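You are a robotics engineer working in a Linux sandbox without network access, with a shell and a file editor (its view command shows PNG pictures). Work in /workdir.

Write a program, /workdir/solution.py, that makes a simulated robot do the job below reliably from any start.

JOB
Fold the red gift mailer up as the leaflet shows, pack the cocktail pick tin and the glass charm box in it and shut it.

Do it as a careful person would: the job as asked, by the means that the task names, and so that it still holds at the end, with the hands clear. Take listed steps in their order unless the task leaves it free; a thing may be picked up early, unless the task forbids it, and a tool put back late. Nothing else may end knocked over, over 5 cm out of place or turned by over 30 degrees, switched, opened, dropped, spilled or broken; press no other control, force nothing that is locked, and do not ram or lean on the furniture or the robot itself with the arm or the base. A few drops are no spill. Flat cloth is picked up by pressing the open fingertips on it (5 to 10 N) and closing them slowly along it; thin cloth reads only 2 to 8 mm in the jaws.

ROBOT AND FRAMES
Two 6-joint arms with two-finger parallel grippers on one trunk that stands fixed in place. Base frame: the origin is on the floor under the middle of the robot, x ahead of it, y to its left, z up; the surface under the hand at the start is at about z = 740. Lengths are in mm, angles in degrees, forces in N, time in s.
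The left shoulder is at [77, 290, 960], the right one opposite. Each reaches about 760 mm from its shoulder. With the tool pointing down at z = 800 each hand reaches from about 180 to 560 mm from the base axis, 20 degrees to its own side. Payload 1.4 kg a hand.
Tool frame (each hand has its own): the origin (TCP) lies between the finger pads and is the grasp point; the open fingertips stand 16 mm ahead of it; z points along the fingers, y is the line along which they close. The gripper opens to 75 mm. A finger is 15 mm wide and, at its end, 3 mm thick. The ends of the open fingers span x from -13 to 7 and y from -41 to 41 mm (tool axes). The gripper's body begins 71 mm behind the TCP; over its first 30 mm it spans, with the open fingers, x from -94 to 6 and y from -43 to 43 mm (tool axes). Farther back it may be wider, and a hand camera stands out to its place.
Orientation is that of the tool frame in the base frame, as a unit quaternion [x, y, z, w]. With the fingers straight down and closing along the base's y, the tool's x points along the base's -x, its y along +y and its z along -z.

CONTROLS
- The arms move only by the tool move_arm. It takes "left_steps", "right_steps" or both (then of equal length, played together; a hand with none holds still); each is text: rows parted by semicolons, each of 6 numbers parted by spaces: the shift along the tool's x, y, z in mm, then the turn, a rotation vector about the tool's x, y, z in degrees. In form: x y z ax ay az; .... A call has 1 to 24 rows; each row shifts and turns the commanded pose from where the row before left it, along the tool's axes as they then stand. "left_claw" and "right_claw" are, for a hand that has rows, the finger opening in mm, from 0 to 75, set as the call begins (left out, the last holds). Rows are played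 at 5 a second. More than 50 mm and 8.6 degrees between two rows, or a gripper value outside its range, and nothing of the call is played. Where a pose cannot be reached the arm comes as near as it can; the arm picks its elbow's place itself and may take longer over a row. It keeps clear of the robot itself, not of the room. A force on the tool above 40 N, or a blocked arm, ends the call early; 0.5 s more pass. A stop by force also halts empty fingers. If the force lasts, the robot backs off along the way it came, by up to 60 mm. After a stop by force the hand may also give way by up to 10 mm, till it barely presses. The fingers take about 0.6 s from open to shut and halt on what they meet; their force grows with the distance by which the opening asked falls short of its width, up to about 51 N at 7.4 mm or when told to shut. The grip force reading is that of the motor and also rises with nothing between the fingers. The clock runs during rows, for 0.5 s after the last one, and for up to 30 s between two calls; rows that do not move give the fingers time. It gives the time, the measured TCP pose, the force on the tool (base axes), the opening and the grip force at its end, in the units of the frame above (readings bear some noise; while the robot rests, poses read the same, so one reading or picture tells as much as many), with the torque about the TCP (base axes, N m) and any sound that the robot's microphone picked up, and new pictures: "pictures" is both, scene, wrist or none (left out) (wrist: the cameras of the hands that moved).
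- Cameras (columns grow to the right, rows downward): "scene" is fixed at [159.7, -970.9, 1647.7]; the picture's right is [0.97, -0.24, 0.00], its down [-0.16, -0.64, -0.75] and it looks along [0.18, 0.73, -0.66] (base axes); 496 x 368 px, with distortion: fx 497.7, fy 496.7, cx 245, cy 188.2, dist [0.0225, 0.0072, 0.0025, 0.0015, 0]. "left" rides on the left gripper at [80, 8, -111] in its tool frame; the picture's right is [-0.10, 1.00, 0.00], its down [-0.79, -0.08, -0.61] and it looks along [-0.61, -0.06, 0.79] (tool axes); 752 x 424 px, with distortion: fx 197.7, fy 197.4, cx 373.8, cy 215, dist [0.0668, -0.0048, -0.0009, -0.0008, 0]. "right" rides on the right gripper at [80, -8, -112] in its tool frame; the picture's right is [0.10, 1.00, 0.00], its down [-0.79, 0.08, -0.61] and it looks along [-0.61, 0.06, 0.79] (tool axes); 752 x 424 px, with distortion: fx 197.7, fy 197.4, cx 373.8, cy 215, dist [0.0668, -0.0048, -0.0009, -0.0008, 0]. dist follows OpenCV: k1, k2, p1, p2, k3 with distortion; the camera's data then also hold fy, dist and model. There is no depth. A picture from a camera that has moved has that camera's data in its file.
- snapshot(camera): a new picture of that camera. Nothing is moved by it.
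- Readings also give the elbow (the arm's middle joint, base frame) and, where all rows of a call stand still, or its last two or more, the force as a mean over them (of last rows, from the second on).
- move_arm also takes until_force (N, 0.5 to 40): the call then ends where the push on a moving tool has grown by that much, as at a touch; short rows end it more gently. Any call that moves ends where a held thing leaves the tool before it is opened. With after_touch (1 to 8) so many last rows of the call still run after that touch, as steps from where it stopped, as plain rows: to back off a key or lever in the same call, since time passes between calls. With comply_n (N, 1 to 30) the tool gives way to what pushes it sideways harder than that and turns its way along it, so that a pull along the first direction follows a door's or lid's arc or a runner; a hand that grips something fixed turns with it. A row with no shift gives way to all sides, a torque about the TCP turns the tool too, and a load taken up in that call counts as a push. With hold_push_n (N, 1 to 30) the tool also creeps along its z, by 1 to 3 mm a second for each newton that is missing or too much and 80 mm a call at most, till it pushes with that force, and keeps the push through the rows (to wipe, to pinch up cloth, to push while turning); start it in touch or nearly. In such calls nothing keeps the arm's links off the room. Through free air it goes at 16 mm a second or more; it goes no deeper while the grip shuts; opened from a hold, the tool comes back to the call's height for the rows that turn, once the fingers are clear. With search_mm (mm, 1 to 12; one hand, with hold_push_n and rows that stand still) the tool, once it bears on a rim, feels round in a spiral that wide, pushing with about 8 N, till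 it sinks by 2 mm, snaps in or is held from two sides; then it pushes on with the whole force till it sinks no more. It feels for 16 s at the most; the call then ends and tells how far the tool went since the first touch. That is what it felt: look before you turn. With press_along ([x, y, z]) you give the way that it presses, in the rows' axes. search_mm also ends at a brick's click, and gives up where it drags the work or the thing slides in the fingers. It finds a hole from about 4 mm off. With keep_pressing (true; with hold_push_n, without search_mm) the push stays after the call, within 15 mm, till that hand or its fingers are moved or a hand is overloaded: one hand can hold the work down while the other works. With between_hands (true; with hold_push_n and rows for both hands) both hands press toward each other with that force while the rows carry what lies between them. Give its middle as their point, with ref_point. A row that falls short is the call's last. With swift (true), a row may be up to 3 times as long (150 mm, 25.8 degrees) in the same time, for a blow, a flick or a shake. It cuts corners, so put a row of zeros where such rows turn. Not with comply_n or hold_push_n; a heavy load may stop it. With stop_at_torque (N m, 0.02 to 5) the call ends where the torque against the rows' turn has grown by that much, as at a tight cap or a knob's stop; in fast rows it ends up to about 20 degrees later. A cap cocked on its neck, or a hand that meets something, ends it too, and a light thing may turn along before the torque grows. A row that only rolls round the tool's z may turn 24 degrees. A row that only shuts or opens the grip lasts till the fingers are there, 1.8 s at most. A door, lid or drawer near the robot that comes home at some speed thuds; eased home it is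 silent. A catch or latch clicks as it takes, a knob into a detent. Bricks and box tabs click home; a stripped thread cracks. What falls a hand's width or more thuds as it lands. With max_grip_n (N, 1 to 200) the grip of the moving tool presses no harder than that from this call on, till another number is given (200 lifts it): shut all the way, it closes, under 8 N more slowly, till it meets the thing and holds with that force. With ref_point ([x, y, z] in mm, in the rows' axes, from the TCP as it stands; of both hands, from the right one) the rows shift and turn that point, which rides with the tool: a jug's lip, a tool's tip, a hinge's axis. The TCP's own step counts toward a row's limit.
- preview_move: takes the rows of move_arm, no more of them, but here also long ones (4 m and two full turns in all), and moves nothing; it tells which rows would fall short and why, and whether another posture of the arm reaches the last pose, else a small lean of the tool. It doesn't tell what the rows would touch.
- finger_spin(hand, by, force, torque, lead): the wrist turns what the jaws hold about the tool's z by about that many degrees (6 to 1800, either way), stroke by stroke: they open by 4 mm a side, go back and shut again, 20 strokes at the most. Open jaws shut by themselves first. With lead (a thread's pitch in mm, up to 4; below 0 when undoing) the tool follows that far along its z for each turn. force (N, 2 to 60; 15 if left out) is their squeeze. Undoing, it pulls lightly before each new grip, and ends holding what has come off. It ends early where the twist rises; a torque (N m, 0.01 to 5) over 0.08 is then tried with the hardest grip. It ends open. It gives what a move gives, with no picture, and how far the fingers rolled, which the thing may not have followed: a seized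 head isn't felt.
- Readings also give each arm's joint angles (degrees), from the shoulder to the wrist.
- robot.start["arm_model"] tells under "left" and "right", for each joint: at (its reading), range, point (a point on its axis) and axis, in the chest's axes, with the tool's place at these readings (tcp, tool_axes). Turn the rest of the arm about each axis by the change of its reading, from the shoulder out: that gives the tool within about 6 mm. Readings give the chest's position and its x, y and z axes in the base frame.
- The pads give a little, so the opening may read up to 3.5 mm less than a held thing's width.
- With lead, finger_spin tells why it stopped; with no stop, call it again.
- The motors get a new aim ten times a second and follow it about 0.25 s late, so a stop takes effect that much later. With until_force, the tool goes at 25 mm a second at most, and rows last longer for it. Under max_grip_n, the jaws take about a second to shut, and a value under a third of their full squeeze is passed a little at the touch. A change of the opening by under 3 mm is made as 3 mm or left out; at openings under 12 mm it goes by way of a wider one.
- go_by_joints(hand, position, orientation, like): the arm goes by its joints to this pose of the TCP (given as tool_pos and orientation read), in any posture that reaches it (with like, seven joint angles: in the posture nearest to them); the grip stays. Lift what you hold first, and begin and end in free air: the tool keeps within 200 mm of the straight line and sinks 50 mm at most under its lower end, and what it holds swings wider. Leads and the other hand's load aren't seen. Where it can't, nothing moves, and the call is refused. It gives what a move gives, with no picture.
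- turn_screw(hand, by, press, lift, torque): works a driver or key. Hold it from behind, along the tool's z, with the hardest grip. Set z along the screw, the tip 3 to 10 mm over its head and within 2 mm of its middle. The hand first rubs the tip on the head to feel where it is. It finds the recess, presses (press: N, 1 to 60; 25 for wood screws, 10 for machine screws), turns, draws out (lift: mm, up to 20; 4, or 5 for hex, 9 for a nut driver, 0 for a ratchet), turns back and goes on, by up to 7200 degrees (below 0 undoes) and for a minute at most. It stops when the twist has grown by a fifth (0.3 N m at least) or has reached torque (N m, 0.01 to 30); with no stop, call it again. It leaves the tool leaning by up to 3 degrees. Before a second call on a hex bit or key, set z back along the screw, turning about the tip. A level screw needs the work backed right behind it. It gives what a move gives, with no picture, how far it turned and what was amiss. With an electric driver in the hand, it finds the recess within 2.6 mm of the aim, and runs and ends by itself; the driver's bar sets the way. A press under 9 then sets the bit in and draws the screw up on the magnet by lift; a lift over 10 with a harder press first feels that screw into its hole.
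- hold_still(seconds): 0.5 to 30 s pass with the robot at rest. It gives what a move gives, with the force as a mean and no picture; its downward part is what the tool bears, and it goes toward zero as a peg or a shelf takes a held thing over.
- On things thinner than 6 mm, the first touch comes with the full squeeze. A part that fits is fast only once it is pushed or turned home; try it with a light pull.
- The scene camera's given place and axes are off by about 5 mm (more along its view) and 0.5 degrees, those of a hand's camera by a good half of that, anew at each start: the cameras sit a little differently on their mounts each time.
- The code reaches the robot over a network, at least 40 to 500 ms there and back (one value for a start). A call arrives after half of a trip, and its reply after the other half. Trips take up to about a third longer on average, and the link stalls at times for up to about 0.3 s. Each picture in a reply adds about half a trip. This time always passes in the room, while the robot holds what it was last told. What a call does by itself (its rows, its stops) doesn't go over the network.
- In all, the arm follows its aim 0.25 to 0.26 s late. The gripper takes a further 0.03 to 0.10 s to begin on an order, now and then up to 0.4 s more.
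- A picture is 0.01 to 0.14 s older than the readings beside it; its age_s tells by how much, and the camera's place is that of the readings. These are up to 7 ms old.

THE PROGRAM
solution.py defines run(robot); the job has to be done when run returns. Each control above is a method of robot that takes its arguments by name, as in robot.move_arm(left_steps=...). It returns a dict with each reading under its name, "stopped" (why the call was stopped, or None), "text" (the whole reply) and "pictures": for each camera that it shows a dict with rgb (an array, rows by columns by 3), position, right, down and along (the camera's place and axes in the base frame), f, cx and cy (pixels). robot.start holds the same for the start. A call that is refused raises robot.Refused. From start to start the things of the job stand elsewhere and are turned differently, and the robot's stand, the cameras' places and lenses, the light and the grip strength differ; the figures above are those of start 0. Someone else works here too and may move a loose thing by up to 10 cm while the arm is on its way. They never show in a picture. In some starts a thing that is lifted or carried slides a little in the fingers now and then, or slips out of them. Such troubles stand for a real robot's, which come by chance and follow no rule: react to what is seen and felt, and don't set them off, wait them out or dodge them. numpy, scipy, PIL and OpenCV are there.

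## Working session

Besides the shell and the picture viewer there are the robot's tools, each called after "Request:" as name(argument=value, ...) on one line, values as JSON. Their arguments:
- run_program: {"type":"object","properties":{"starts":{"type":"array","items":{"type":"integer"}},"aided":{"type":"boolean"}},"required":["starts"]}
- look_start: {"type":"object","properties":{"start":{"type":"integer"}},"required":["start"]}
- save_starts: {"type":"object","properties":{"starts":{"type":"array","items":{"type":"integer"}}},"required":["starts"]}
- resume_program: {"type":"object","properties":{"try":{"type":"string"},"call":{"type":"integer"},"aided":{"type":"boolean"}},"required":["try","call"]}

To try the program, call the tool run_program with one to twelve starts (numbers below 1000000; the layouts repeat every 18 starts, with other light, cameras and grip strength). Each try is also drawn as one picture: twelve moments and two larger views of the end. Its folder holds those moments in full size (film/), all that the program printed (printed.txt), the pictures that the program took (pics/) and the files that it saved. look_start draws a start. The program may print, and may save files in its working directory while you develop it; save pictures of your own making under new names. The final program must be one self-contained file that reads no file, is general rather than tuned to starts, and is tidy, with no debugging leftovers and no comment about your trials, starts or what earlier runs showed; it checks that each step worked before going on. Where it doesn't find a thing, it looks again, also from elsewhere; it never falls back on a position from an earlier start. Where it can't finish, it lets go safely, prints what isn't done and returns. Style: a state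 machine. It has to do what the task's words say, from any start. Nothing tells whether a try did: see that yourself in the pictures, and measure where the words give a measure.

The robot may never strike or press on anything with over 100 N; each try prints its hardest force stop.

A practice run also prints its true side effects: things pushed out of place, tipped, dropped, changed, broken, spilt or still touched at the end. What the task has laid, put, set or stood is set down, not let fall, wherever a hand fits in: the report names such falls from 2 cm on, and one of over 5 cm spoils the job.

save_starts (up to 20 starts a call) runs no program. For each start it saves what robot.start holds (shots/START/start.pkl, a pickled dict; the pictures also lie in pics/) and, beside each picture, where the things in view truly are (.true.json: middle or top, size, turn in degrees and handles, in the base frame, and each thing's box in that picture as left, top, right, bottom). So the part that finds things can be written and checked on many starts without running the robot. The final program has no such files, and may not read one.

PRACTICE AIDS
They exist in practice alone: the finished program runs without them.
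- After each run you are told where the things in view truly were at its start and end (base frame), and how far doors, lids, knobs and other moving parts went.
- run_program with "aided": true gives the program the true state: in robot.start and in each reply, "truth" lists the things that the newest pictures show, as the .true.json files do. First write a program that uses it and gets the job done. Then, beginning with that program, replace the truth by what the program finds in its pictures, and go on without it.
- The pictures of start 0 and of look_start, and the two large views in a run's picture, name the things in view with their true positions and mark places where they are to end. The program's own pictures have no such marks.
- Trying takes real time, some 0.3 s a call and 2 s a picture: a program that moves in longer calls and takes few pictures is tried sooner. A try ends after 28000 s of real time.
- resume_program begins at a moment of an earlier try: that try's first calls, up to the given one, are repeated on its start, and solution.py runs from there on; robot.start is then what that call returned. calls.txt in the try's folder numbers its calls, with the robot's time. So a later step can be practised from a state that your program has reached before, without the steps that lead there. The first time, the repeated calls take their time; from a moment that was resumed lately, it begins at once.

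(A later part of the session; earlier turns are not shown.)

```bash
cd /workdir && cat st.py
```

```text
KEY={'fw':'front wall','bw':'back wall','l':'lid','tf':'tuck flap'}
for _k,_s in (('l','left'),('r','right')):
    for _a,_b in (('fe','front ear'),('be','back ear'),('ow','outer wall'),('wt','wall top'),('iw','inner wall'),('lw','lid wing')): KEY[_k+_a]=_s+' '+_b
def angs(b): return {k:b.T[n]['now'] for k,n in KEY.items() if n in b.T}
def allang(b): return ' '.join(f"{k}={b.T[n]['now']:.0f}{'' if b.T[n]['n']==b.n else '?'}" for k,n in KEY.items() if n in b.T and abs(b.T[n]['now'])>1)
def backwall2(b):
    h,g='right','left'; R=tool2(-45,0,-20); y=0; RH=blade(0,0,35,180); bw=now(b,'back wall')
    pt=lambda u,r,a,c=(62,-18):A(u,c[0]+r*cs(a)[0],c[1]+r*cs(a)[1])
    p0=pt(96,156,bw+3)
    b.go(left=b.P([-198,10,30],RH),right=[b.P([190,60,90],R),b.P(p0+[75,10,5],R),b.P(p0+[0,14,-6],R)],left_claw=50,right_claw=0)
    H=press(b,g,(-198,10),RH,N=20,op=50,z=6)
    f=fold(b,h,A(94,62,-18),(0,1,0),Z,156,np.arange(90,bw+9,-13)[::-1],R,lambda a:np.interp(a,[50,80],[2,0]),y,(g,H),f=.5,give=(.5,0))
    f=fold(b,h,A(94,60,0),(0,1,0),Z,136,(102,114,125),R,0,y,(g,H),f=f,give=(.5,0))
    for u,r in ((80,120),(65,100),(55,80)): f=fold(b,h,A(u,60,2),(0,1,0),Z,r,(125,),R,1,y,(g,H),f=f*1.15,give=(0,0))
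    f=fold(b,h,A(55,58,4),(0,1,0),Z,76,(132,139),R,0,y,(g,H),f=f,tag='bw',give=(.5,0),cap=3)
    b.go(right=b.P(A(55,3,56),R,A(0,-.64,-.77)*6),lin=5); b.call('hold_still',seconds=25); b.p('held',b.tip(h),allang(b))
    b.go(right=[b.P(A(55,14,66),R),b.P(A(70,45,85),R),b.P(A(80,85,85),R),b.P(A(170,85,130),R)],lin=20); lift(b,g); b.p('rest %.1f'%bwang(b),allang(b))
def earpt(sg,end,th,a,r,s=14,off=6):
    """end: +1 back, -1 front"""
    c,sn=cs(th); w=A(0,end*c,sn); n=A(0,-end*sn,c); ca,sa=cs(a); U=A(sg,0,0)
    return A(sg*90,end*56.5,1.25)+s*w+r*(U*ca+n*sa)-off*(n*ca-U*sa), n*ca-U*sa
def holder(b,g,uv,N=22):
    sg=1 if g=='right' else -1; RH=blade(90,11,30,90-90*sg)
    b.go(**{g:[b.P([sg*150,uv[1]-10,110],RH),b.P([uv[0]+sg*15,uv[1]-5,60],RH)],g+'_claw':0})
    return press(b,g,uv,RH,N=N,z=3)
def backear(b,sg,H,top=148):
    h,g=HAND[sg],HAND[-sg]; k='lr'[sg>0]+'be'; R=tool2(-45*sg,0,-90); th=80
    b.go(**{h:[b.P([sg*200,75,70],R),b.P(earpt(sg,1,th,-20,52,16)[0],R)],h+'_claw':0})
    b.settle(h,earpt(sg,1,th,-14,44)[0],R,n=1,tol=2)
    b.exp(**{k:64},skip=k); b.go(**{h:[b.P(earpt(sg,1,th,a,44)[0],R,1.5*earpt(sg,1,th,a,44)[1]) for a in (10,30,48,64)]},lin=8); b.p(b.n,'ear',b.ang(),b.mp())
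    b.exp(**{k:30}); R2=lambda a:blade(90,np.interp(a,[30,110],[16,21]),np.interp(a,[30,110],[42,28]),90-90*sg)
    b.go(**{h:[b.P([sg*150,42,18],R),b.P([sg*185,40,25],R),b.P([sg*185,40,25],R2(0)),b.P([sg*155,52,16],R2(0)),b.P([sg*137,51,16],R2(0))]},lin=20); b.p(b.n,'rest',b.ang(),b.mp())
    for a in (40,65,90,115,135,top):
        b.exp(**{k:a}); p,t=earpt(sg,1,th-6*(a>100),a,40,16); b.go(**{h:b.P(p,R2(a),1.5*t)},lin=8); b.p(b.n,'ear',a,b.tip(h)-p,b.ang(),b.mp())
    b.exp(**{k:85})
    b.go(**{h:[b.P(earpt(sg,1,th,a,42,18)[0],R2(a)) for a in (125,100,75)]+[b.P([sg*150,10,60],R2(75))]},lin=12); b.p(b.n,'rest',b.ang(),b.mp())
def frontear(b,sg,H,top=148,op=46):
    h,g=HAND[sg],HAND[-sg]; k='lr'[sg>0]+'fe'; th=83
    R=lambda a:blade(90,np.interp(a,[40,125],[18,-4]),np.interp(a,[0,70,130],[30,38,30]),90-90*sg); y=-yo(R(0),90,op)
    p=earpt(sg,-1,th,-16,40,18)[0]; b.exp(skip=k)
    b.go(**{h:[b.P([sg*175,0,90],R(0),y=y),b.P([sg*175,-72,60],R(0),y=y),b.P(p+[sg*25,0,12],R(0),y=y)],h+'_claw':op}); b.settle(h,p,R(0),y=y,n=1,tol=2)
    for a in (15,40,65,90,112,130):
        b.exp(**{k:a}); p,t=earpt(sg,-1,th,a,38,18,off=np.interp(a,[30,90,130],[3,7,3])); b.go(**{h:b.P(p,R(a),1.5*t,y)},lin=8); b.p(b.n,'ear',a,b.tip(h,y)-p,b.ang(),b.mp())
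    b.exp(**{k:top},skip=k+' fw')
    for o in (34,26):
        b.go(**{h:b.P([sg*59,-60.5+o/2,24],R(130)),h+'_claw':o},lin=5,still=3); b.p(b.n,'pinch',o,b.tip(h),b.ang(),b.mp())
    b.exp(**{k:120}); b.go(**{h:b.P([sg*64,-42,24],R(130)),h+'_claw':op},lin=5,still=2); b.exp(**{k:85})
    b.go(**{h:[b.P([sg*85,-42,28],R(110)),b.P([sg*110,-45,40],R(90)),b.P([sg*150,-45,90],R(90))]},lin=12); b.p(b.n,'rest',b.ang(),b.mp())
def frontear(b,sg,top=150,th=83,r=33,a0=30):
    h=HAND[sg]; k='lr'[sg>0]+'fe'
    R=lambda a:rv([90-th,0,0])@tool(0,0,-90-sg*(90-a)); p=lambda a,s=36:earpt(sg,-1,th,a,r,s,0)[0]
    b.exp(skip=k); b.go(**{h:[b.P([sg*165,-30,100],R(110)),b.P(p(5,75),R(a0))],h+'_claw':36}); b.settle(h,p(5,64),R(a0),n=1,tol=2)
    b.go(**{h:b.P(p(5),R(a0))},lin=8); b.p(b.n,'down',b.tip(h)-p(5),b.ang(),b.mp())
    b.exp(**{k:a0}); b.go(**{h:b.P(p(a0),R(a0)),h+'_claw':0},lin=4,still=2,max_grip_n=15); b.p(b.n,'shut',b.tip(h)-p(a0),b.ang(),b.mp(),b.last[h+'_opening'])
    for a in (60,90,120,top):
        b.exp(**{k:a}); b.go(**{h:[b.P(p(x),R(x)) for x in (a-20,a-10,a)]},lin=8); b.p(b.n,'ear',a,b.tip(h)-p(a),b.ang(),b.mp())
    b.call('hold_still',seconds=4); b.exp(**{k:85})
    b.go(**{h:[b.P(p(x),R(x)) for x in np.linspace(top,88,7)]},lin=8); b.p(b.n,'back',b.ang(),b.mp())
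    claw(b,h,24,max_grip_n=200); b.go(**{h:[b.P(p(88,75),R(88)),b.P([sg*165,-30,100],R(110))]},lin=12); b.p(b.n,'rest',b.ang(),b.mp())
def sidehold(b,g,u=135,N=18):
    sg=1 if g=='right' else -1; RH=blade(90,5,25,90-90*sg)
    b.go(**{g:[b.P([sg*(u+40),-5,100],RH),b.P([sg*(u+15),-5,40],RH)],g+'_claw':40})
    return press(b,g,(sg*u,-5),RH,N=N,z=4,op=40)
def uphold(b,sg):
    h=HAND[sg]; R=tool2(-45*sg,0,-90+70*sg); pt=lambda u,r,a:A(sg*u,60+r*cs(a)[0],r*cs(a)[1]); b.exp(skip='rlw llw l')
    b.go(**{h:[b.P([sg*200,0,110],R),b.P(pt(185,140,56),R),b.P(pt(102,136,56),R)],h+'_claw':0})
    b.exp(bw=90); b.go(**{h:[b.P(pt(102,136,a),R) for a in (70,82,93)]},lin=10); b.p('up',b.ang(),b.mp())
    b.exp(bw=85); b.go(**{h:[b.P(pt(102,136,78),R),b.P(pt(190,136,76),R)]},lin=20); b.p('rest',b.ang(),b.mp())
def basehold(b,g,u=28,N=22):
    sg=1 if g=='right' else -1; RH=blade(90+90*sg,10,24,270); b.exp(skip='base')
    b.go(**{g:[b.P([sg*170,-30,120],RH),b.P([sg*(u+15),-25,100],RH)],g+'_claw':0})
    return press(b,g,(sg*u,-2),RH,N=N,z=3.5)
def side1(b,sg,H):
    h,g=HAND[sg],HAND[-sg]; k='lr'[sg>0]; az=90+90*sg; R=lambda un:blade(az,un,20,270); U=A(sg,0,0); C=A(sg*93.3,0,1.25); op=56
    b.exp(skip=f'{k}iw {k}wt {k}ow'); b.go(**{h:b.P([sg*215,0,60],R(8))})
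    y,E=engage(b,h,(sg*223,0),az,R(8),F=6,op=op,tag='eng'); r=np.linalg.norm(E-C)
    b.exp(**{k+'ow':50}); a,dr=flick(b,h,C,U,Z,r,(8,18,30,42,52),lambda a:R(8+a*.3),lambda a:np.interp(a,[20,50],[6,2.5]),lambda a:1.5,y); b.p('flick',a,dr,b.ang(),b.mp())
    return y,R,C,U
def wallpt(u,th,s): return A(u,-56.5-s*cs(th)[0],1.25+s*cs(th)[1])
def pinchwall(b,g,u=52,th=84):
    sg=1 if g=='right' else -1; R=blade(90,90-th,24,90-90*sg); b.exp(skip='fw')
    b.go(**{g:[b.P([sg*150,-55,120],R),b.P(wallpt(sg*(u+22),th,100),R)],g+'_claw':36}); b.settle(g,wallpt(sg*(u+12),th,72),R,n=1,tol=2)
    b.go(**{g:b.P(wallpt(sg*u,th,36),R)},lin=9); claw(b,g,0,n=5,max_grip_n=30); b.p('pinch',b.tip(g),b.last[g+'_opening'],b.ang(),b.mp())
def side(b,sg,u=38):
    h,g=HAND[sg],HAND[-sg]; k='lr'[sg>0]; az=90+90*sg; U=A(sg,0,0); C=A(sg*93.3,0,1.25); R=lambda un,le:blade(az,un,le,270); RG=lambda un:blade(90,un,24,90+90*sg)
    b.exp(skip=f'{k}iw {k}wt {k}ow'); b.go(**{h:[b.P([sg*215,-20,110],R(30,10)),b.P([sg*245,-25,30],R(45,10))],h+'_claw':0})
    pinchwall(b,g); p0=b.tip(g); b.exp(skip=f'{k}iw {k}wt {k}ow fw')
    b.go(**{g:b.P(p0+[0,9,38],RG(-4))},lin=8); b.p('lifted',b.tip(g),b.ang(),b.mp())
    b.settle(h,A(sg*240,-25,10),R(45,10),n=1,tol=2); b.go(**{h:b.P([sg*210,-25,8],R(45,10))},lin=8); b.p('under',b.tip(h),b.ang(),b.mp()); b.snap(h)
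    pg=A(p0[0],-56.5,p0[2])
    b.go(**{g:b.P(pg,RG(0),-3*Z),h:b.P([sg*207,-22,16],R(45,10))},lin=6); p=b.tip(g); b.go(**{g:b.P([pg[0],pg[1],p[2]],RG(0),-16*Z)}); b.p('down',b.tip(g),b.ang(),b.mp())
    b.snap('scene'); b.truth_pose()
    for a,op in ((15,0),(30,0),(50,20),(70,44),(90,66)):
        b.exp(**{k+'ow':a}); c,s=cs(a); Ra=R(np.interp(a,[30,90],[45,30]),np.interp(a,[30,80],[10,24]))
        b.go(**{h:b.P(C+np.interp(a,[15,90],[114,104])*(c*U+s*Z)+3*(s*U-c*Z)+A(0,np.interp(a,[0,50],[-22,0]),0),Ra,1.2*(c*Z-s*U),-yo(Ra,az,op)),h+'_claw':op},lin=12); b.p(b.n,'ow',a,b.ang(),b.mp())
    b.dump('s0'); b.p('calls',b.n)
def roll(b,sg):
    h,g=HAND[sg],HAND[-sg]; k='lr'[sg>0]; az=90+90*sg; U=A(sg,0,0); R=lambda un,le=24:blade(az,un,le,270); b.Fi[h]=np.zeros(3)
    for ps,r,un,op,f in ((110,39,30,66,2),(130,38,28,66,2),(150,38,25,66,2),(170,38,22,66,2),(190,39,19,62,2),(205,40,16,54,2),(220,41,13,44,2),(235,42,9,33,2),(250,42,5,22,2),(262,42,2,14,1)):
        c,s=cs(ps); n=s*U-c*Z; p=A(sg*np.interp(ps,[90,200],[92,87.5]),0,66)+r*(c*U+s*Z)+3*n; y=-yo(R(un),az,op); b.exp(**{k+'wt':min(90,ps-90),k+'iw':max(0,ps-180)})
        tr(b,{h:W(p,R(un),A(0,0,-f*n[2]) if ps>180 else -f*n,y)},keep=True,cap=4,gain=.6,lin=6,still=1,**{h+'_claw':op}); b.p(b.n,'roll',ps,b.tip(h,y)-p,b.Fi[h],b.last[h+'_opening'],b.ang(),b.mp())
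    b.go(**{h:b.P([sg*90,0,23],R(0)),h+'_claw':0},lin=3,still=6,max_grip_n=12); b.p(b.n,'lock',b.tip(h),b.last[h+'_opening'],b.ang(),b.mp()); b.snap(h)
    for F in (8,16,24): b.go(**{h:b.P(b.tip(h),R(0),-F*Z)},still=2); b.p(b.n,'push',b.tip(h),b.last[h+'_opening'],b.ang(),b.mp())
    b.go(**{h:b.P(b.tip(h),R(0))})
    claw(b,h,30,max_grip_n=200); b.p(b.ang()); b.go(**{h:[b.P([sg*90,-20,80],R(0)),b.P([sg*150,-30,110],R(0))]},lin=12); b.snap(h); b.p('rest',b.ang(),b.mp())
def snd(b): return [l for l in b.last['text'].split('\n') if l.startswith('heard')]
def fa(b,sg):
    s='right' if sg>0 else 'left'; a=[now(b,k) for k in ('back wall',s+' outer wall',s+' wall top',s+' inner wall')]; o,t,i=a[1:]; P=A(93.3,1.25)+63*A(*cs(o))+6.8*A(*cs(o+t))+63.4*A(*cs(o+t+i))
    return ' '.join('%.1f'%x for x in a)+' tab (%.1f %.1f)'%tuple(P)
def roll(b,sg):
    h,g=HAND[sg],HAND[-sg]; k='lr'[sg>0]; az=90+90*sg; U=A(sg,0,0); R=lambda un,le=24:blade(az,un,le,270); b.Fi[h]=np.zeros(3)
    def pr(t): b.p(b.n,t,b.tip(h),b.last[h+'_opening'],b.last[h+'_finger_force'],fa(b,sg),b.mp())
    for ps,r,un,op,f in ((110,39,30,66,2),(130,38,28,66,2),(150,38,25,66,2),(170,38,22,66,2),(190,39,19,62,2),(205,42,16,54,2),(220,46,13,46,2),(235,51,9,38,2),(250,55,5,29,2)):
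        c,s=cs(ps); n=s*U-c*Z; p=A(sg*np.interp(ps,[90,200],[92,87.5]),0,66)+r*(c*U+s*Z)+3*n; Ra=R(un); y=-yo(Ra,az,op); b.exp(**{k+'wt':min(90,ps-90),k+'iw':max(0,ps-180)})
        tr(b,{h:W(p,Ra,A(0,0,-f*n[2]) if ps>180 else -f*n,y)},keep=True,cap=4,gain=.6,lin=6,still=1,**{h+'_claw':op}); pr('roll %d'%ps)
    b.go(**{h:b.P([sg*89,0,13],R(2)),h+'_claw':0},lin=3,still=6,max_grip_n=200); pr('lock')
    claw(b,h,0,n=4,max_grip_n=3); pr('eased')
    for F in (6,10,14,18):
        b.go(**{h:b.P(b.tip(h),R(0),-F*Z)},still=2); pr('push %d'%F)
        if b.tip(h)[2]<8 or snd(b): break
    b.go(**{h:b.P(b.tip(h),R(0))})
    claw(b,h,30,max_grip_n=200); b.go(**{h:[b.P([sg*90,-20,80],R(0)),b.P([sg*150,-30,110],R(0))]},lin=12); b.snap(h); b.p('rest',b.ang(),b.mp())
def letwall(b,g):
    sg=1 if g=='right' else -1; R=b.M[1].T@b.aim[g][1]; p=b.tip(g); b.go(**{g:b.P(p,R)}); claw(b,g,24,max_grip_n=200)
    b.go(**{g:[b.P(p+[sg*15,0,45],R),b.P([sg*150,-55,120],R)]},lin=15)
def lidback(b,sg):
    h=HAND[sg]; R=tool2(-45*sg,0,-90+70*sg); b.exp(skip='rlw llw l')
    b.go(**{h:[b.P([sg*200,0,130],R),b.P([sg*120,25,125],R)],h+'_claw':0})
    b.go(**{h:b.P([sg*120,72,125],R)},lin=10); b.p('back',b.ang(),b.mp())
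    b.go(**{h:[b.P([sg*120,35,125],R),b.P([sg*200,0,130],R)]},lin=20); b.p('rest',b.ang(),b.mp())
def side(b,sg,back=True):
    h,g=HAND[sg],HAND[-sg]; k='lr'[sg>0]; az=90+90*sg; U=A(sg,0,0); C=A(sg*93.3,0,1.25); R=lambda un,le:blade(az,un,le,270); RG=lambda un:blade(90,un,24,90+90*sg)
    pinchwall(b,g,th=88); p0=b.tip(g)
    if back: b.go(**{g:b.P(p0,RG(0),-8*Z)}); lidback(b,sg); b.go(**{g:b.P(p0,RG(0))})
    b.exp(skip=f'{k}iw {k}wt {k}ow fw'); b.go(**{h:[b.P([sg*215,-20,110],R(30,10)),b.P([sg*245,-25,30],R(45,10))],h+'_claw':0})
    b.go(**{g:b.P(p0+[0,9,38],RG(-4))},lin=8); b.p('lifted',b.tip(g),b.ang(),b.mp())
    b.settle(h,A(sg*240,-25,10),R(45,10),n=1,tol=2); b.go(**{h:b.P([sg*210,-25,8],R(45,10))},lin=8); b.p('under',b.tip(h),b.ang(),b.mp())
    pg=A(p0[0],-56.5,p0[2])
    b.go(**{g:b.P(pg,RG(0),-3*Z),h:b.P([sg*207,-22,16],R(45,10))},lin=6); p=b.tip(g); b.go(**{g:b.P([pg[0],pg[1],p[2]],RG(0),-16*Z)}); b.p('down',b.tip(g),b.ang(),b.mp())
    b.snap('scene'); b.truth_pose()
    for a,op in ((15,0),(30,0),(50,20),(70,44),(90,66)):
        b.exp(**{k+'ow':a}); c,s=cs(a); Ra=R(np.interp(a,[30,90],[45,30]),np.interp(a,[30,80],[10,24]))
        b.go(**{h:b.P(C+np.interp(a,[15,90],[114,104])*(c*U+s*Z)+3*(s*U-c*Z)+A(0,np.interp(a,[0,50],[-22,0]),0),Ra,1.2*(c*Z-s*U),-yo(Ra,az,op)),h+'_claw':op},lin=12); b.p(b.n,'ow',a,b.ang(),b.mp())
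def toppress(b,sg):
    h=HAND[sg]; R=blade(90,12,5,90-90*sg); b.exp(skip='lwt rwt liw riw low row')
    b.go(**{h:b.P([sg*95,-8,95],R),h+'_claw':0}); b.settle(h,A(sg*87,-8,76),R,n=1)
    b.go(**{h:b.P([sg*87,-8,66],R,-3*Z)},lin=5)
    for F in (8,14,22):
        b.go(**{h:b.P(b.tip(h),R,-F*Z)},still=2); b.p(b.n,'top',F,b.tip(h),fa(b,sg),b.mp())
        if snd(b): break
    lift(b,h,dz=40)
def pack(b,h,name,wid,z,v=-4):
    sg=1 if h=='right' else -1; t=b.T[name]; c=b.M[1].T@(np.array(t['centre'])-b.M[0]); a=t['yaw']-yaw_of(b); a0=-90+45*sg; a=a0+(a-a0+90)%180-90
    R=tool(0,0,a); R1=blade(90,12,0,90-90*sg); at=lambda z:A(c[0],c[1],z)
    b.go(**{h:[b.P([sg*190,-30,120],R1),b.P(at(90),R)],h+'_claw':75}); b.settle(h,at(30),R,n=1); b.settle(h,at(5),R,n=1,lin=10)
    claw(b,h,0,n=6,max_grip_n=12); z0=b.tip(h)[2]; b.p('grip',b.tip(h)-at(0),b.last[h+'_opening'],b.last[h+'_finger_force'])
    b.go(**{h:[b.P(at(100),R),b.P([sg*150,-10,100],R1),b.P([0,v-16,100],R1),b.P([0,v-8,60],R1)]},lin=25); b.p('over',b.tip(h),b.force(h),b.last[h+'_ft_force'])
    b.settle(h,A(0,v,z+z0+12),R1,n=1,lin=15); b.go(**{h:b.P([0,v,z+z0+wid*.1],R1,-2*Z)},lin=4,still=2); b.p('set',b.tip(h),b.T[name]['centre'],b.ang(),b.mp())
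    b.go(**{h:b.P(b.tip(h),R1)}); claw(b,h,wid+8,max_grip_n=200)
    b.go(**{h:[b.P([0,v-16,100],R1),b.P([sg*160,-20,120],R1)]},lin=20); b.p('out',b.T[name]['centre'],b.T[name]['yaw'],b.ang(),b.mp())
def lidpt(l,s,u=0,off=0):
    c,sn=cs(l); return A(u,57,64.25)+s*A(0,-sn,c)+off*A(0,c,sn)
def wingpose(sg,a,l,r=34,s=64,lam=42,back=0):
    Q=rv([l,0,0])@rv([0,0,-sg*a]); c,sn=cs(lam); R=Q@frame([-sg*sn,0,-c],[sg*c,0,-sn])
    return lidpt(l,s,sg*82.3)+Q@A(sg*r,0,0)-back*R[:,2],R
def wings(b,top=95,L=36):
    def both(f): return {HAND[s]:f(s) for s in (1,-1)}
    def pr(t): b.p(b.n,t,*[b.M[1].T@(b.M[0]+b.M[1]@b.tip(h)-b.aim[h][0]) for h in SIDES],b.ang(),b.mp())
    b.exp(skip='llw rlw')
    b.go(**both(lambda s:[b.P([s*230,-20,170],wingpose(s,0,0)[1]),b.P(*wingpose(s,0,0,back=50))]),left_claw=36,right_claw=36)
    b.go(**both(lambda s:b.P(*wingpose(s,0,0))),lin=10); pr('on')
    b.go(**both(lambda s:b.P(*wingpose(s,0,0))),left_claw=0,right_claw=0,still=6,max_grip_n=25); pr('shut %s %s'%(b.last['left_opening'],b.last['right_opening']))
    for a in (30,60,top):
        b.exp(llw=a,rlw=a); b.go(**both(lambda s:[b.P(*wingpose(s,x,0),-3*Z) for x in (a-20,a-10,a)]),lin=8); pr('wing %d'%a)
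    for l in (12,24,L):
        b.exp(l=l); b.go(**both(lambda s:[b.P(*wingpose(s,top,x,lam=42-x/8),-4*Z) for x in (l-6,l)]),lin=8); pr('lid %d'%l)
    b.dump('s0'); b.p('calls',b.n)
    pose=lambda s,back:b.P(*wingpose(s,top,L,lam=42-L/8,back=back))
    b.go(left=pose(-1,0)); claw(b,'left',20,max_grip_n=200); pr('let')
    R=lambda l:blade(90,np.interp(l,[35,90],[-5,5]),35,180); pt=lambda l,off=2,u=-45:lidpt(l,70,u,off); b.exp(skip='llw rlw l')
    b.go(left=[pose(-1,45),b.P([-190,-25,150],blade(90,20,30,210)),b.P([-170,40,150],R(L)),b.P(pt(L,22,-110),R(L))],lin=25)
    b.go(left=[b.P(pt(L,22),R(L)),b.P(pt(L,5),R(L))],left_claw=0,lin=15); pr('behind')
    b.go(right=pose(1,0)); claw(b,'right',20,max_grip_n=200); pr('let')
    b.go(right=[pose(1,45),b.P([200,-50,150],blade(90,20,30,-30))],lin=25); pr('away')
    for l in (50,65,78,88):
        b.exp(l=l); b.go(left=[b.P(pt(x),R(x),-2.5*Z) for x in (l-7,l)],lin=8); pr('push %d'%l)
    b.go(left=b.P(pt(60,20),R(88)),lin=12); pr('rest')
```

```bash
cd /workdir && cat e40.py dry.py model.py plan.py t12.py t14.py t15.py o.sh lastpics.py lg.py; for f in e23 e24 e26 e30 e38 e39; do echo "## $f"; cat $f.py; done
```

```text
def go40(b):
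    wings(b); b.snap('scene'); b.p(allang(b),b.mp())
@guard
def run(b):
    b.load('/workdir/runs/067_start10/s1.pkl'); b.snap('scene'); b.truth_pose()
    go40(b); b.p('calls',b.n)
"""Dry run of stage code: perfect tracking, prints clearances per call."""
import sys
exec(open('plan.py').read())
LAB=['B']*18+['C']*12+['F']*(2*len(FV))+['W']*7
class Dry(Bot):
    def __init__(s,X=392,Y=0,yaw=-90,**card):
        s.M=(A(X,Y,740),rv([0,0,yaw])); s.card=dict(card); s.arm=ARM; s.n=0; s.op={h:0 for h in SIDES}; s.cur={}; s.Fi={h:np.zeros(3) for h in SIDES}; s.skip=(); s.T={}; s.aim={}; s.lim=12; s.last=__import__('collections').defaultdict(float,text='',stopped=None)
        for h in SIDES: s.aim[h]=(PARK[h][0],DOWN,np.zeros(3))
    def place(s,h,u,R,op=0): s.aim[h]=s.P(u,R); s.op[h]=op
    def p(s,*a): pass
    def show(s,*a,**k): pass
    def snap(s,c): pass
    def dump(s,n): pass
    def mp(s): return ''
    def ang(s): return ''
    def truth_pose(s): pass
    def call(s,*a,**k): return s.last
    def true(s,h,r=None): p,R,_=s.aim[h]; return p-R@TIP,R
    def q(s,h,r=None): p,R=s.true(h); return ARM[h].ik(p,R,ARM[h].at)[0]
    def force(s,h): return np.zeros(3)
    def exp(s,skip=None,**k):
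        s.card.update(k)
        if skip is not None: s.skip=skip.split()
    def settle(s,h,u,R,n=2,tol=1,y=0,**kw): s.go(**{h:s.P(u,R,y=y)},**kw)
    def hand(s,h,p,R,F):
        o,Q=s.M; return Hand(h,Q.T@(p-o),Q.T@R,s.op[h],0,Q.T@F,X=o[0],Y=o[1],yaw=yaw_of(s))
    def go(s,left=None,right=None,lin=35,ang=7.5,**kw):
        tr={}
        for h,w in (('left',left),('right',right)):
            s.op[h]=kw.get(h+'_claw',s.op[h]); tr[h]=[s.aim[h]]
            for x in ([] if w is None else w if isinstance(w,list) else [w]):
                p,R,F=tr[h][-1]; p1,R1=x[:2]; F1=x[2] if len(x)>2 else np.zeros(3); r=lg(R.T@R1)
                k=max(1,int(np.ceil(max(np.linalg.norm(p1-p)/lin,np.linalg.norm(r)/ang,np.linalg.norm(F1-F)/2.5)-.05)))
                tr[h]+=[(p+(p1-p)*i/k,R@rv(r*i/k),F+(F1-F)*i/k) for i in range(1,k+1)]
            s.aim[h]=tr[h][-1]
        bad={}; n=max(map(len,tr.values())); s.n+=1; H={}
        def put(k,v,lim,i):
            if v<lim and v<bad.get(k,(99,))[0]: bad[k]=(v,i)
        for i in range(n):
            for h in SIDES:
                if i<len(tr[h]):
                    H[h]=x=s.hand(h,*tr[h][i])
                    if len(tr[h])==1: continue
                    put(h[0]+'J%d'%x.j,x.jm,14,i); put(h[0]+':plate',x.plate,22,i); put(h[0]+':table',x.table,6,i)
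                    cv,r=x.cv,x.rv
                    for part in 'FBCW':
                        m=np.array([l==part for l in LAB]); x.cv,x.rv=cv[m],r[m]
                        for k,v in x.card(s.card,skip=20).items():
                            if not (k in s.skip and part=='F'): put(f'{h[0]}{part}:{k}',v,s.lim if part!='F' else 3,i)
                    x.cv,x.rv=cv,r
            put('apart',apart(H['left'],H['right']),20,i)
        f=sys._getframe(1); w=[]
        while f and len(w)<3:
            if f.f_code.co_name not in ('<module>','settle','tr','track'): w.append(f'{f.f_code.co_name}:{f.f_lineno}')
            f=f.f_back
        if bad: print(s.n,'<'.join(w),' '.join(f'{k}={v:.0f}@{i}/{n-1}' for k,(v,i) in bad.items()))
        return s.last
exec(compile(open('st.py').read(),'st','exec'))
def now(b,k): return b.card.get({v:x for x,v in KEY.items()}[k],0)
def allang(b): return ''
def bwang(b): return b.card['bw']
def claw(b,h,op,n=3,**kw): b.op[h]=op
# panels: name -> (parent, hinge point, hinge axis, outline) in the flat blank's frame
def _panels():
    P={'base':(None,None,None,[(-93.3,-56.5),(93.3,-56.5),(93.3,56.5),(-93.3,56.5)]),
       'fw':('base',(0,-56.5),(-1,0),[(-90,-56.5),(-90,-119.5),(-10,-119.5),(-8.7,-114.5),(-5,-110.8),(0,-109.5),(5,-110.8),(8.7,-114.5),(10,-119.5),(90,-119.5),(90,-56.5)]),
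       'bw':('base',(0,56.5),(1,0),[(-90,56.5),(90,56.5),(90,119.5),(-90,119.5)]),
       'l':('bw',(0,119.5),(1,0),[(-82.3,119.5),(82.3,119.5),(82.3,229),(-82.3,229)]),
       'tf':('l',(0,229),(1,0),[(-77,229),(77,229),(77,262),(74,273),(66,280),(55,283),(-55,283),(-66,280),(-74,273),(-77,262)])}
    ear=[(90,59),(141,59),(141,101),(116,115),(90,117)]
    for k,s in (('l',-1),('r',1)):
        m=lambda pts,t=1: [(s*u,t*v) for u,v in pts][::s*t]
        P[k+'fe']=('fw',(s*90,0),(0,-s),m(ear,-1)); P[k+'be']=('bw',(s*90,0),(0,-s),m(ear))
        P[k+'ow']=('base',(s*93.3,0),(0,-s),m([(93.3,-56.5),(156.3,-56.5),(156.3,56.5),(93.3,56.5)]))
        P[k+'wt']=(k+'ow',(s*156.3,0),(0,-s),m([(156.3,-53),(163.1,-53),(163.1,53),(156.3,53)]))
        P[k+'iw']=(k+'wt',(s*163.1,0),(0,-s),m([(163.1,-52.5),(223,-50),(223,50),(163.1,52.5)]))
        P[k+'lw']=('l',(s*82.3,0),(0,-s),m([(82.3,119.5),(100,125.5),(118,141),(134.5,166),(134.5,201),(82.3,219)]))
    return P
PANELS=_panels()
def placed(ang):
    T={}
    for k,(par,p,ax,_) in PANELS.items():
        if par is None: T[k]=(np.eye(3),np.zeros(3)); continue
        R,t=T[par]; Q=rv(A(*ax,0)*ang.get(k,0)); c=A(*p,1.25); T[k]=(R@Q,t+R@(c-Q@c))
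    return T
def outline(T,k,z=1.25):
    R,t=T[k]; o=np.array(PANELS[k][3],float); return np.c_[o,np.full(len(o),z)]@R.T+t
exec(open('lib1.py').read()); exec(open('model.py').read())
_st=pickle.load(open('shots/10/start.pkl','rb')); ARM={h:Arm(_st['arm_model'][h],A(0,0,960)) for h in SIDES}
CX=np.load('colx.npy')
def seg(a,b,n): a,b=np.array(a,float),np.array(b,float); return [a+(b-a)*t for t in np.linspace(0,1,n)]
def parts(x):
    F=seg([x[0],1.5,14,2.5],[x[1],x[2],-58,4],7)+seg([-6,1.5,14,2.5],[x[3],x[4],-30,4],4)+seg([x[3],x[4],-30,4],[x[5],x[2],x[6],5],5)[1:]+seg([x[1],x[2],-58,4],[x[5],x[2],x[6],5],5)[1:-1]
    T=[]
    for yy in (-x[7],0,x[7]): T+=seg([x[8],yy,x[9],x[10]],[x[11],yy,x[9],x[10]],4)
    T+=seg([-44,0,-110,x[12]],[-44,0,-150,x[12]],3)+seg([10,0,x[13],x[14]],[60,0,x[15],x[14]],3)
    for yy in (-x[16],x[16]): T+=[[x[17],yy+8,x[18],x[19]],[x[20],yy+8,x[21],x[19]]]
    return np.array(F),np.array(T)
FC,TC=parts(CX)
# visual shape, for clearance to the card and the table
FV=np.array(seg([3,1.5,13,2],[3,23,-58,3],9)+seg([-5,1.5,13,2],[-40,13,-28,3],6)+seg([-40,13,-28,3],[-90,23,-56,3],6)[1:]+seg([3,23,-58,3],[-90,23,-58,3],6)[1:-1]+seg([3,2,0,2],[3,2,-58,2],7)+seg([-15,2,0,2],[-42,2,-30,2],4)[1:]+seg([-42,2,-30,2],[-90,2,-58,2],5)[1:])
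TV=np.array([p for yy in (-35,0,35) for p in seg([-86,yy,-80,9],[-2,yy,-80,9],5)]+seg([-44,0,-110,31],[-44,0,-150,31],3)+seg([10,0,-105,9],[60,0,-122,9],4)+[[x,y+8,z,11] for y in(-11,11) for x,z in ((72,-120),(90,-108),(85,-134),(100,-124))])
class Hand:
    def __init__(s,h,u,R,op=0,y=0,F=(0,0,0),X=385,yaw=-90,Y=0):
        Q=rv([0,0,yaw]); o=A(X,Y,740); a=ARM[h]; Rw=Q@R; tip=o+Q@(np.array(u,float)-R[:,1]*y); s.h=h
        q,s.e=a.ik(tip-Rw@TIP,Rw,a.at); t,Rr,P,Ax=a.fk(q,True); qc=q+np.degrees(np.cross(Ax,tip-P)@(Q@np.array(F,float))/1000/KP)-a.sag(q)
        s.q=qc; s.jm=a.margin(qc).min() if s.e<.5 else -50; s.j=a.margin(qc).argmin()+1; sg=1 if h=='left' else -1
        def sph(q,Fp,Tp):
            p,R,P,Ax=a.fk(q,True); L=CX[22:30]; loc=np.vstack([Tp[:,:3]*[1,sg,1]]+[(Fp[:,:3]+[0,op/2,0])*[1,k,1] for k in (1,-1)])
            w=p+R@A(-44,0,-166.4); d=unit(P[4]-w); ex=[w,w+d*L[5],(w+d*L[5]+P[3])/2,P[3]]+[P[3]+(P[2]-P[3])*t for t in (.15,.3,.5)]
            return np.vstack([loc@R.T+p,ex]),np.r_[Tp[:,3],Fp[:,3],Fp[:,3],L[0],L[1],L[2],L[4]+2,L[3],L[3],L[3]]
        s.c,s.r=sph(qc,FC,TC); c,s.rv=sph(q,FV,TV); s.cv=(c-o)@Q; s.u=np.array(u,float)
        dx=s.c[:,0]-CX[30]; dz=np.maximum(CX[31]-s.c[:,2],s.c[:,2]-875)
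        s.plate=(np.hypot(np.maximum(dx,0),np.maximum(dz,0))+np.minimum(np.maximum(dx,dz),0)-s.r).min()
        far=np.linalg.norm(s.cv-s.u,axis=1)>30; s.table=(s.cv[:,2]-s.rv)[far].min()
    def card(s,ang,skip=14):
        T=placed(ang); far=np.linalg.norm(s.cv-s.u,axis=1)>skip; c,r=s.cv[far],s.rv[far]; out={}
        for k,(R,t) in T.items():
            l=(c-t)@R; o=np.array(PANELS[k][3],float); a=o; e=np.roll(o,-1,0)-o; w=l[:,None,:2]-a
            tt=np.clip((w*e).sum(2)/(e*e).sum(1),0,1); d=np.linalg.norm(w-tt[...,None]*e,axis=2).min(1)
            cr=((w[...,1]>0)!=(w[...,1]-e[:,1]>0))&(w[...,0]<e[:,0]*w[...,1]/np.where(e[:,1]==0,1e-9,e[:,1])); d[cr.sum(1)%2==1]=0
            out[k]=(np.hypot(d,l[:,2]-1.25)-1.25-r).min()
        return out
    def txt(s,ang=None,n=3):
        o=f'{s.h[0]} J{s.j}:{s.jm:.0f} plate {s.plate:.0f} tab {s.table:.0f}'
        if ang is not None: o+=' '+' '.join(f'{k}:{v:.0f}' for k,v in sorted(s.card(ang).items(),key=lambda x:x[1])[:n])
        return o
def apart(a,b): return (np.linalg.norm(a.c[:,None]-b.c[None],axis=2)-a.r[:,None]-b.r).min()
def both(a,b,ang=None): print(f'apart {apart(a,b):.0f} |',a.txt(ang),'|',b.txt(ang))
def tool2(tu,tv,xaz):
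    """Fingers aim tu degrees toward +u and tv toward +v."""
    z=unit([np.tan(np.radians(tu)),np.tan(np.radians(tv)),-1]); return tool(np.degrees(np.arctan2(z[1],z[0])),np.degrees(np.arccos(-z[2])),xaz)
def blade(az,under,lean,xaz): return tool(az,under,xaz)@rv([0,-lean,0])
def yo(R,az,op): return -(op/2+1)*np.sign(R[:,1]@A(*cs(az),0))
def lead(h,u,R,F,X=385):
    a=Hand(h,u,R,0,0,F,X=X); b=Hand(h,u,R,0,0,(0,0,0),X=X); dq=(a.q-b.q)*(1+FLEX*KP*np.pi/180)
    p,Q=ARM[h].fk(b.q+dq); p0,Q0=ARM[h].fk(b.q); return '%.0f/%.0f'%(np.linalg.norm(p-p0),np.linalg.norm(lg(Q.T@Q0)))
exec(open('dry.py').read()); exec(compile(open('e40.py').read(),'e','exec'))
def fa(*b): return ''
def snd(b): return []
b=Dry(411,11,fw=90,bw=90,lfe=90,rfe=90,lbe=90,rbe=90,low=90,row=90,lwt=90,rwt=90,liw=90,riw=90); b.place('left',[-290,-40,140],tool(0,0,-135),50); b.place('right',[160,-20,120],blade(90,12,0,0),60)
go40(b)
exec(open('dry.py').read())
base=dict(fw=90,bw=88,lfe=90,rfe=90,lbe=90,rbe=90,low=90,row=90,lwt=90,rwt=90,liw=90,riw=90)
def rep(x,card,skip=()):
    o=[f'J{x.j}={x.jm:.0f}']; cv,r=x.cv,x.rv
    for part in 'FBCW':
        m=np.array([l==part for l in LAB]); x.cv,x.rv=cv[m],r[m]; c={k:v for k,v in x.card(card,skip=20).items() if not(part=='F' and k in skip)}; k=min(c,key=c.get)
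        if c[k]<25: o.append(f'{part}:{k}{c[k]:.0f}')
    x.cv,x.rv=cv,r; return ' '.join(o)
if __name__=='__main__':
  for un in (0,5):
    for le in (0,15,25,35,45):
        print(un,le,'|',' | '.join(rep(Hand('left',[u,0,z],blade(90,un,le,180),op,X=400),base,('base',)) for u,z,op in((0,7,50),(-15,7,50),(0,25,60),(-15,25,60))))
  print('top press')
  for un,le,xaz in ((12,5,180),(15,15,180),(10,25,180),(0,35,180),(0,20,270),(0,24,240),(0,10,270)):
    print(un,le,xaz,' | '.join(rep(Hand('left',[-87,v,66],blade(90,un,le,xaz),0,X=400),base,('lwt','liw','low','lfe','lbe')) for v in (-25,-8)))
__name__='x'; exec(open('t14.py').read())
for X in (400,430):
 for a in (86,90):
  for lam,r,s in ((42,34,64),(48,36,60),(55,36,60)):
    o=[]
    for l,dl in ((0,0),(15,0),(30,0),(36,4)):
        H=[Hand(HAND[sg],*wingpose(sg,a,l,r,s,lam-dl),X=X) for sg in (1,-1)]
        o.append(f'l{l}: ap{apart(*H):.0f} p{H[0].plate:.0f} '+rep(H[0],dict(base,bw=90,l=l,rlw=a,llw=a),('rlw',)))
    print(X,a,lam,' | '.join(o))
d=$(ls -d runs/* | sort | tail -1); echo $d; cut -c1-${1:-250} $d/out.txt
import sys,glob
from mont import mont
d=sorted(glob.glob('runs/*'))[-1]; f=sorted(glob.glob(f'{d}/pics/*.png'))[-int(sys.argv[1]):]
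mont(f,int(sys.argv[2]) if len(sys.argv)>2 else 2,int(sys.argv[3]) if len(sys.argv)>3 else 640)
import sys,glob
exec(open('lib1.py').read())
d=sorted(glob.glob('runs/*'))[-1] if len(sys.argv)<5 else sys.argv[4]
log=pickle.load(open(d+'/log.pkl','rb')); S=pickle.load(open(d+'/s1.pkl','rb')); h=sys.argv[1]; n0=S['n']-len(log)+1
b=Bot.__new__(Bot); b.load(d+'/s1.pkl')
for n in range(int(sys.argv[2]),int(sys.argv[3])+1):
    r=log[n-n0]
    if h+'_tool_pos' not in r: continue
    m=[t for t in r.get('truth',[]) if t['name']=='red gift mailer']
    if m: b.M=(A(*m[0]['centre'][:2],740),rv([0,0,m[0]['yaw']]))
    p,R=b.true(h,r); Q=b.M[1].T; a=r.get('aim',{}).get(h)
    print(n,'%.0f'%r['clock'],Q@(p+R@TIP-b.M[0]),'e',Q@(p+R@TIP-a[0]) if a else '','re',lg(a[1].T@R) if a else '','q',b.q(h,r),'F',Q@np.array(r[h+'_ft_force']),r[h+'_opening'])
## e23
def go23(b):
    b.go(left=b.P([-170,-20,60],blade(0,0,22,180)),right=b.P([170,-20,110],blade(0,0,22,0)),pictures='scene')
    drag(b,392,0,-90)
    RL=blade(90,33,15,180); h='right'; op=60; u=42; R=blade(90,30,15,0)
    b.go(left=[b.P([-120,-20,130],RL),b.P([-40,40,165],RL)],right=[b.P([130,-100,100],R),b.P([u,-125,130],R)],left_claw=0,right_claw=op,pictures='both')
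    b.dump('s0'); b.p('calls',b.n,allang(b))
    for v,z in ((62,163),(80,156),(100,146),(122,132)):
        b.exp(bw=90-np.degrees(np.arctan2(v-56,z)))
        b.go(left=b.P([-40,v,z],RL),lin=6); b.show('rock',['left'])
    b.snap('right'); b.snap('scene'); b.show('rock',['left'])
@guard
def run(b):
    b.load('/workdir/runs/033_start10/s0.pkl'); b.snap('scene')
    backwall2(b); go23(b)
## e24
def go24(b):
    RL=blade(90,33,15,180); h='right'; u=42; R=blade(90,30,15,0); a=A(0,.5,-.866); n=A(0,.866,.5)
    b.exp(bw=50,skip='l tf fw')
    b.go(left=[b.P([-40,v,z],RL) for v,z in ((62,163),(100,146),(122,130),(143,104))],lin=7); b.show('rock',['left'])
    be=b.T['red gift mailer']['tilt']; c,s=cs(be); T=A(u,56.5-(113+36)*c,(113+36)*s+1)+20*a
    b.go(right=b.P(T-55*a,R)); b.settle(h,T,R,n=1,lin=12); b.show('straddle',[h])
    claw(b,h,26); b.show('near',[h])
    b.exp(bw=80); b.go(left=[b.P([-45,100,150],RL),b.P([-70,55,170],RL),b.P([-150,10,170],RL)],lin=12); b.show('let',[h])
    claw(b,h,0,max_grip_n=30,n=6); b.show('pinch',[h]); b.p(b.last['right_opening'],b.last['right_finger_force']); b.snap('right')
    for un,F in ((20,3),(8,6),(-3,9)):
        R=blade(90,un,15,0); d=A(0,*cs(un-90)); z={20:14,8:4,-3:0}[un]
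        b.go(right=b.P(A(u,-56.5,z)-20*d,R,-F*Z),lin=5,ang=4); b.show('down',[h])
    b.snap('right'); b.snap('scene')
@guard
def run(b):
    b.load('/workdir/runs/043_start10/s0.pkl'); b.snap('scene'); go24(b)
## e26
def go26(b,uh=(-30,32),u=36,lh=28,lr=27,uH=4):
    h='right'; RH=blade(90,uH,lh,180); op=44
    b.exp(skip='base'); p=b.tip(h)
    for un,F in ((15,5),(32,2)):
        R=blade(90,un,15,0); d=A(0,*cs(un-90)); b.exp(fw=90-un,skip='fw base')
        b.go(right=b.P(A(p[0],-56.5,0)-18*d,R,-F*Z),lin=5,ang=4)
    claw(b,h,op,max_grip_n=200); b.exp(fw=50)
    y=yo(R,90,op); R=blade(90,28,lr,0); C=A(u,-56.5,2); b.truth_pose()
    b.go(right=b.P(C+50*A(0,*cs(150)),R,y=y),lin=6,ang=5); b.exp(skip='base')
    b.go(left=[b.P([-110,20,110],RH),b.P([*uh,40],RH)],left_claw=0)
    H=press(b,'left',uh,RH,N=22,z=3); b.show('hold',['left'])
    f=2
    for a in (60,80,100,115,128,138):
        H.F=A(0,-.3*f*cs(a)[1],-22)
        b.exp(fw=a); f=fold(b,h,C,(0,-1,0),Z,50,(a,),R,1.5,y,('left',H),f=f,tag='fw',give=(.5,0),cap=8)
    b.exp(fw=143)
    for F in (9,):
        b.go(right=b.P(C+50*A(0,*cs(40)),R,A(0,.6,-.8)*F,y),lin=5); b.p('press',b.tip(h,y),allang(b),b.mp())
        for i in range(3): b.call('hold_still',seconds=8); b.p('held',b.tip(h,y),allang(b),b.mp())
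    b.exp(fw=80)
    b.go(right=[b.P(C+52*A(0,*cs(a)),R,y=y) for a in (55,80,105,118)],lin=10); b.p('rest',allang(b),b.mp())
    b.go(right=b.P([u+30,-110,100],R,y=y)); lift(b,'left'); b.go(left=b.P([-100,10,100],RH),pictures='both'); b.p('rest',allang(b),b.mp())
@guard
def run(b):
    b.load('/workdir/runs/045_start10/s1.pkl'); b.snap('scene'); b.truth_pose(); go26(b); b.p('calls',b.n)
## e30
def go30(b):
    for sg in (1,-1):
        H=sidehold(b,HAND[-sg],160); frontear(b,sg); lift(b,HAND[-sg],dz=90)
        b.p(allang(b),b.mp()); b.snap('scene'); b.truth_pose()
@guard
def run(b):
    b.load('/workdir/runs/050_start10/s1.pkl'); b.snap('scene'); b.truth_pose()
    R=tool2(-45,0,-20); b.go(right=b.P([200,100,110],R)); lift(b,'left',dz=60)
    for sg in (1,-1):
        H=holder(b,HAND[-sg],(-sg*40,6)); backear(b,sg,H); lift(b,HAND[-sg],dz=90)
        b.go(**{HAND[-sg]:b.P([-sg*190,0,110],blade(90,8,30,90+90*sg))},pictures='scene'); b.p(allang(b),b.mp()); b.truth_pose()
    b.dump('s0'); b.p('calls',b.n); go30(b); b.p('calls',b.n)
## e38
def go38(b):
    letwall(b,'left'); b.snap('scene'); b.truth_pose(); side(b,-1); roll(b,-1); letwall(b,'right'); b.snap('scene'); b.p(allang(b),b.mp())
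@guard
def run(b):
    b.load('/workdir/runs/063_start10/s1.pkl'); b.snap('scene'); b.truth_pose()
    go38(b); b.p('calls',b.n)
## e39
def go39(b):
    b.go(right=b.P([290,-40,140],tool(0,0,-45))); toppress(b,-1); b.snap('scene'); b.truth_pose()
    pack(b,'left','cocktail pick tin',42,2.5,12); b.go(left=b.P([-290,-40,140],tool(0,0,-135))); b.snap('scene'); pack(b,'right','glass charm box',52,20.5,8); b.snap('right'); b.snap('scene'); b.p(allang(b),b.mp())
@guard
def run(b):
    b.load('/workdir/runs/065_start10/s1.pkl'); b.snap('scene'); b.truth_pose()
    go39(b); b.p('calls',b.n)
```

View /workdir/start0/pics/000_scene.png

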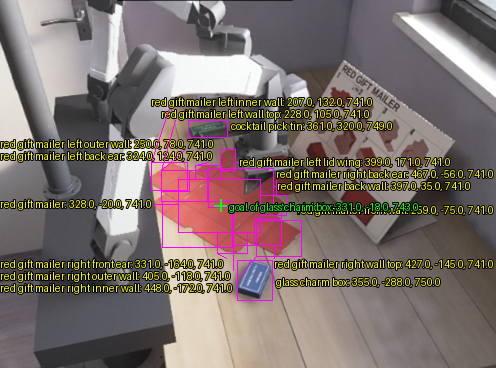

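```bash
cd /workdir && sed -i 's/wings(b); b.snap/wings(b,top=88); b.snap/' e40.py && python3 t12.py
```

```text
7 wings:176<go40:2 lF:tf=-3@0/2 rF:tf=-3@0/2
8 wings:176<go40:2 lF:tf=-4@0/2 rF:tf=-4@0/2
9 wings:176<go40:2 lF:tf=-4@1/2 lB:tf=12@0/2 rF:tf=-4@1/2 rB:tf=12@0/2
11 wings:181<go40:2 lJ3=13@5/20
```

```bash
cd /workdir && cat lib1.py st.py e40.py > solution.py
```

```text
(no output)
```

Request:
resume_program(try="runs/067_start10", call=394, aided=true)

```text
start 10: the program ran to its end; ended at 748 s after 23 calls; force stops 0; side effects: none; picture: runs/068_start10/film.png
truly, at the start (base frame, mm): red gift mailer middle [364.0, 6.0, 741.0], turned -83.0 degrees; cocktail pick tin middle [413.0, 258.0, 749.0], turned -40.0 degrees; red gift mailer inside top [368.0, 6.0, 743.0], turned -83.0 degrees; glass charm box middle [423.0, -311.0, 750.0], turned -116.0 degrees; red gift mailer left wall top middle [344.0, 165.0, 741.0], turned to 0.0 degrees (shut 90.0, open 0.0); red gift mailer left inner wall middle [340.0, 199.0, 741.0], turned to 0.0 degrees (shut 90.0, open 0.0); red gift mailer right front ear middle [293.0, -119.0, 741.0], turned to -0.0 degrees (shut 90.0, open 0.0); red gift mailer left outer wall middle [349.0, 130.0, 741.0], turned to -0.0 degrees (shut 90.0, open 0.0); red gift mailer right outer wall middle [380.0, -118.0, 741.0], turned to -0.0 degrees (shut 90.0, open 0.0); red gift mailer right wall top middle [384.0, -153.0, 741.0], turned to 0.0 degrees (shut 90.0, open 0.0); red gift mailer right inner wall middle [389.0, -187.0, 741.0], turned to 0.0 degrees (shut 90.0, open 0.0); red gift mailer left back ear middle [436.0, 131.0, 741.0], turned to 0.0 degrees (shut 90.0, open 0.0); red gift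 mailer left front ear middle [264.0, 109.0, 741.0], turned to -0.0 degrees (shut 90.0, open 0.0); red gift mailer front wall middle [277.0, -5.0, 741.0], turned to 0.0 degrees (shut 90.0, open 0.0); red gift mailer right back ear middle [465.0, -97.0, 741.0], turned to 0.0 degrees (shut 90.0, open 0.0); red gift mailer left lid wing middle [525.0, 132.0, 741.0], turned to 0.0 degrees (shut 90.0, open 0.0)
truly, at the end (base frame, mm): red gift mailer middle [359.0, 5.0, 741.0], turned -66.0 degrees; cocktail pick tin middle [368.0, 2.0, 752.0], turned -66.0 degrees; red gift mailer inside top [362.0, 7.0, 743.0], turned -66.0 degrees; glass charm box middle [372.0, 12.0, 771.0], turned -67.0 degrees; red gift mailer lid middle [394.0, 21.0, 857.0], turned to 16.9 degrees (shut 90.0, open 0.0); red gift mailer left lid wing middle [339.0, 103.0, 852.0], turned to 47.6 degrees (shut 90.0, open 0.0); red gift mailer tuck flap middle [369.0, 10.0, 935.0], turned to 1.5 degrees (shut 90.0, open 0.0); red gift mailer back wall middle [410.0, 28.0, 773.0], turned to 91.2 degrees (shut 90.0, open 0.0); red gift mailer left wall top middle [322.0, 88.0, 804.0], turned to 93.4 degrees (shut 90.0, open 0.0); red gift mailer right lid wing middle [417.0, -75.0, 851.0], turned to 51.8 degrees (shut 90.0, open 0.0); red gift mailer left inner wall middle [324.0, 84.0, 773.0], turned to 85.9 degrees (shut 90.0, open 0.0); red gift mailer left outer wall middle [321.0, 91.0, 773.0], turned to 89.6 degrees (shut 90.0, open 0.0); red gift mailer right wall top middle [395.0, -77.0, 805.0], turned to 87.2 degrees (shut 90.0, open 0.0); red gift mailer right back ear middle [423.0, -65.0, 771.0], turned to 89.5 degrees (shut 90.0, open 0.0); red gift mailer front wall middle [307.0,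 -17.0, 773.0], turned to 90.6 degrees (shut 90.0, open 0.0); red gift mailer right inner wall middle [394.0, -74.0, 774.0], turned to 92.2 degrees (shut 90.0, open 0.0)
truly, parts that move: red gift mailer left wall top turns from 90 (shut) to 0 (open) degrees: 0 at the start, 0 to 94.5 on the way, 93.4 at the end; red gift mailer left inner wall turns from 90 (shut) to 0 (open) degrees: 0 at the start, 0 to 100.9 on the way, 85.9 at the end; red gift mailer right front ear turns from 90 (shut) to 0 (open) degrees: -0 at the start, -0 to -0 on the way, -0 at the end; red gift mailer left outer wall turns from 90 (shut) to 0 (open) degrees: -0 at the start, -0 to 90 on the way, 89.6 at the end; red gift mailer right outer wall turns from 90 (shut) to 0 (open) degrees: -0 at the start, -0 to 89.6 on the way, 89.6 at the end; red gift mailer right wall top turns from 90 (shut) to 0 (open) degrees: 0 at the start, 0 to 87.2 on the way, 87.2 at the end; red gift mailer right inner wall turns from 90 (shut) to 0 (open) degrees: 0 at the start, 0 to 92.2 on the way, 92.2 at the end; red gift mailer left back ear turns from 90 (shut) to 0 (open) degrees: 0 at the start, 0 to 89.6 on the way, 89.5 at the end
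```

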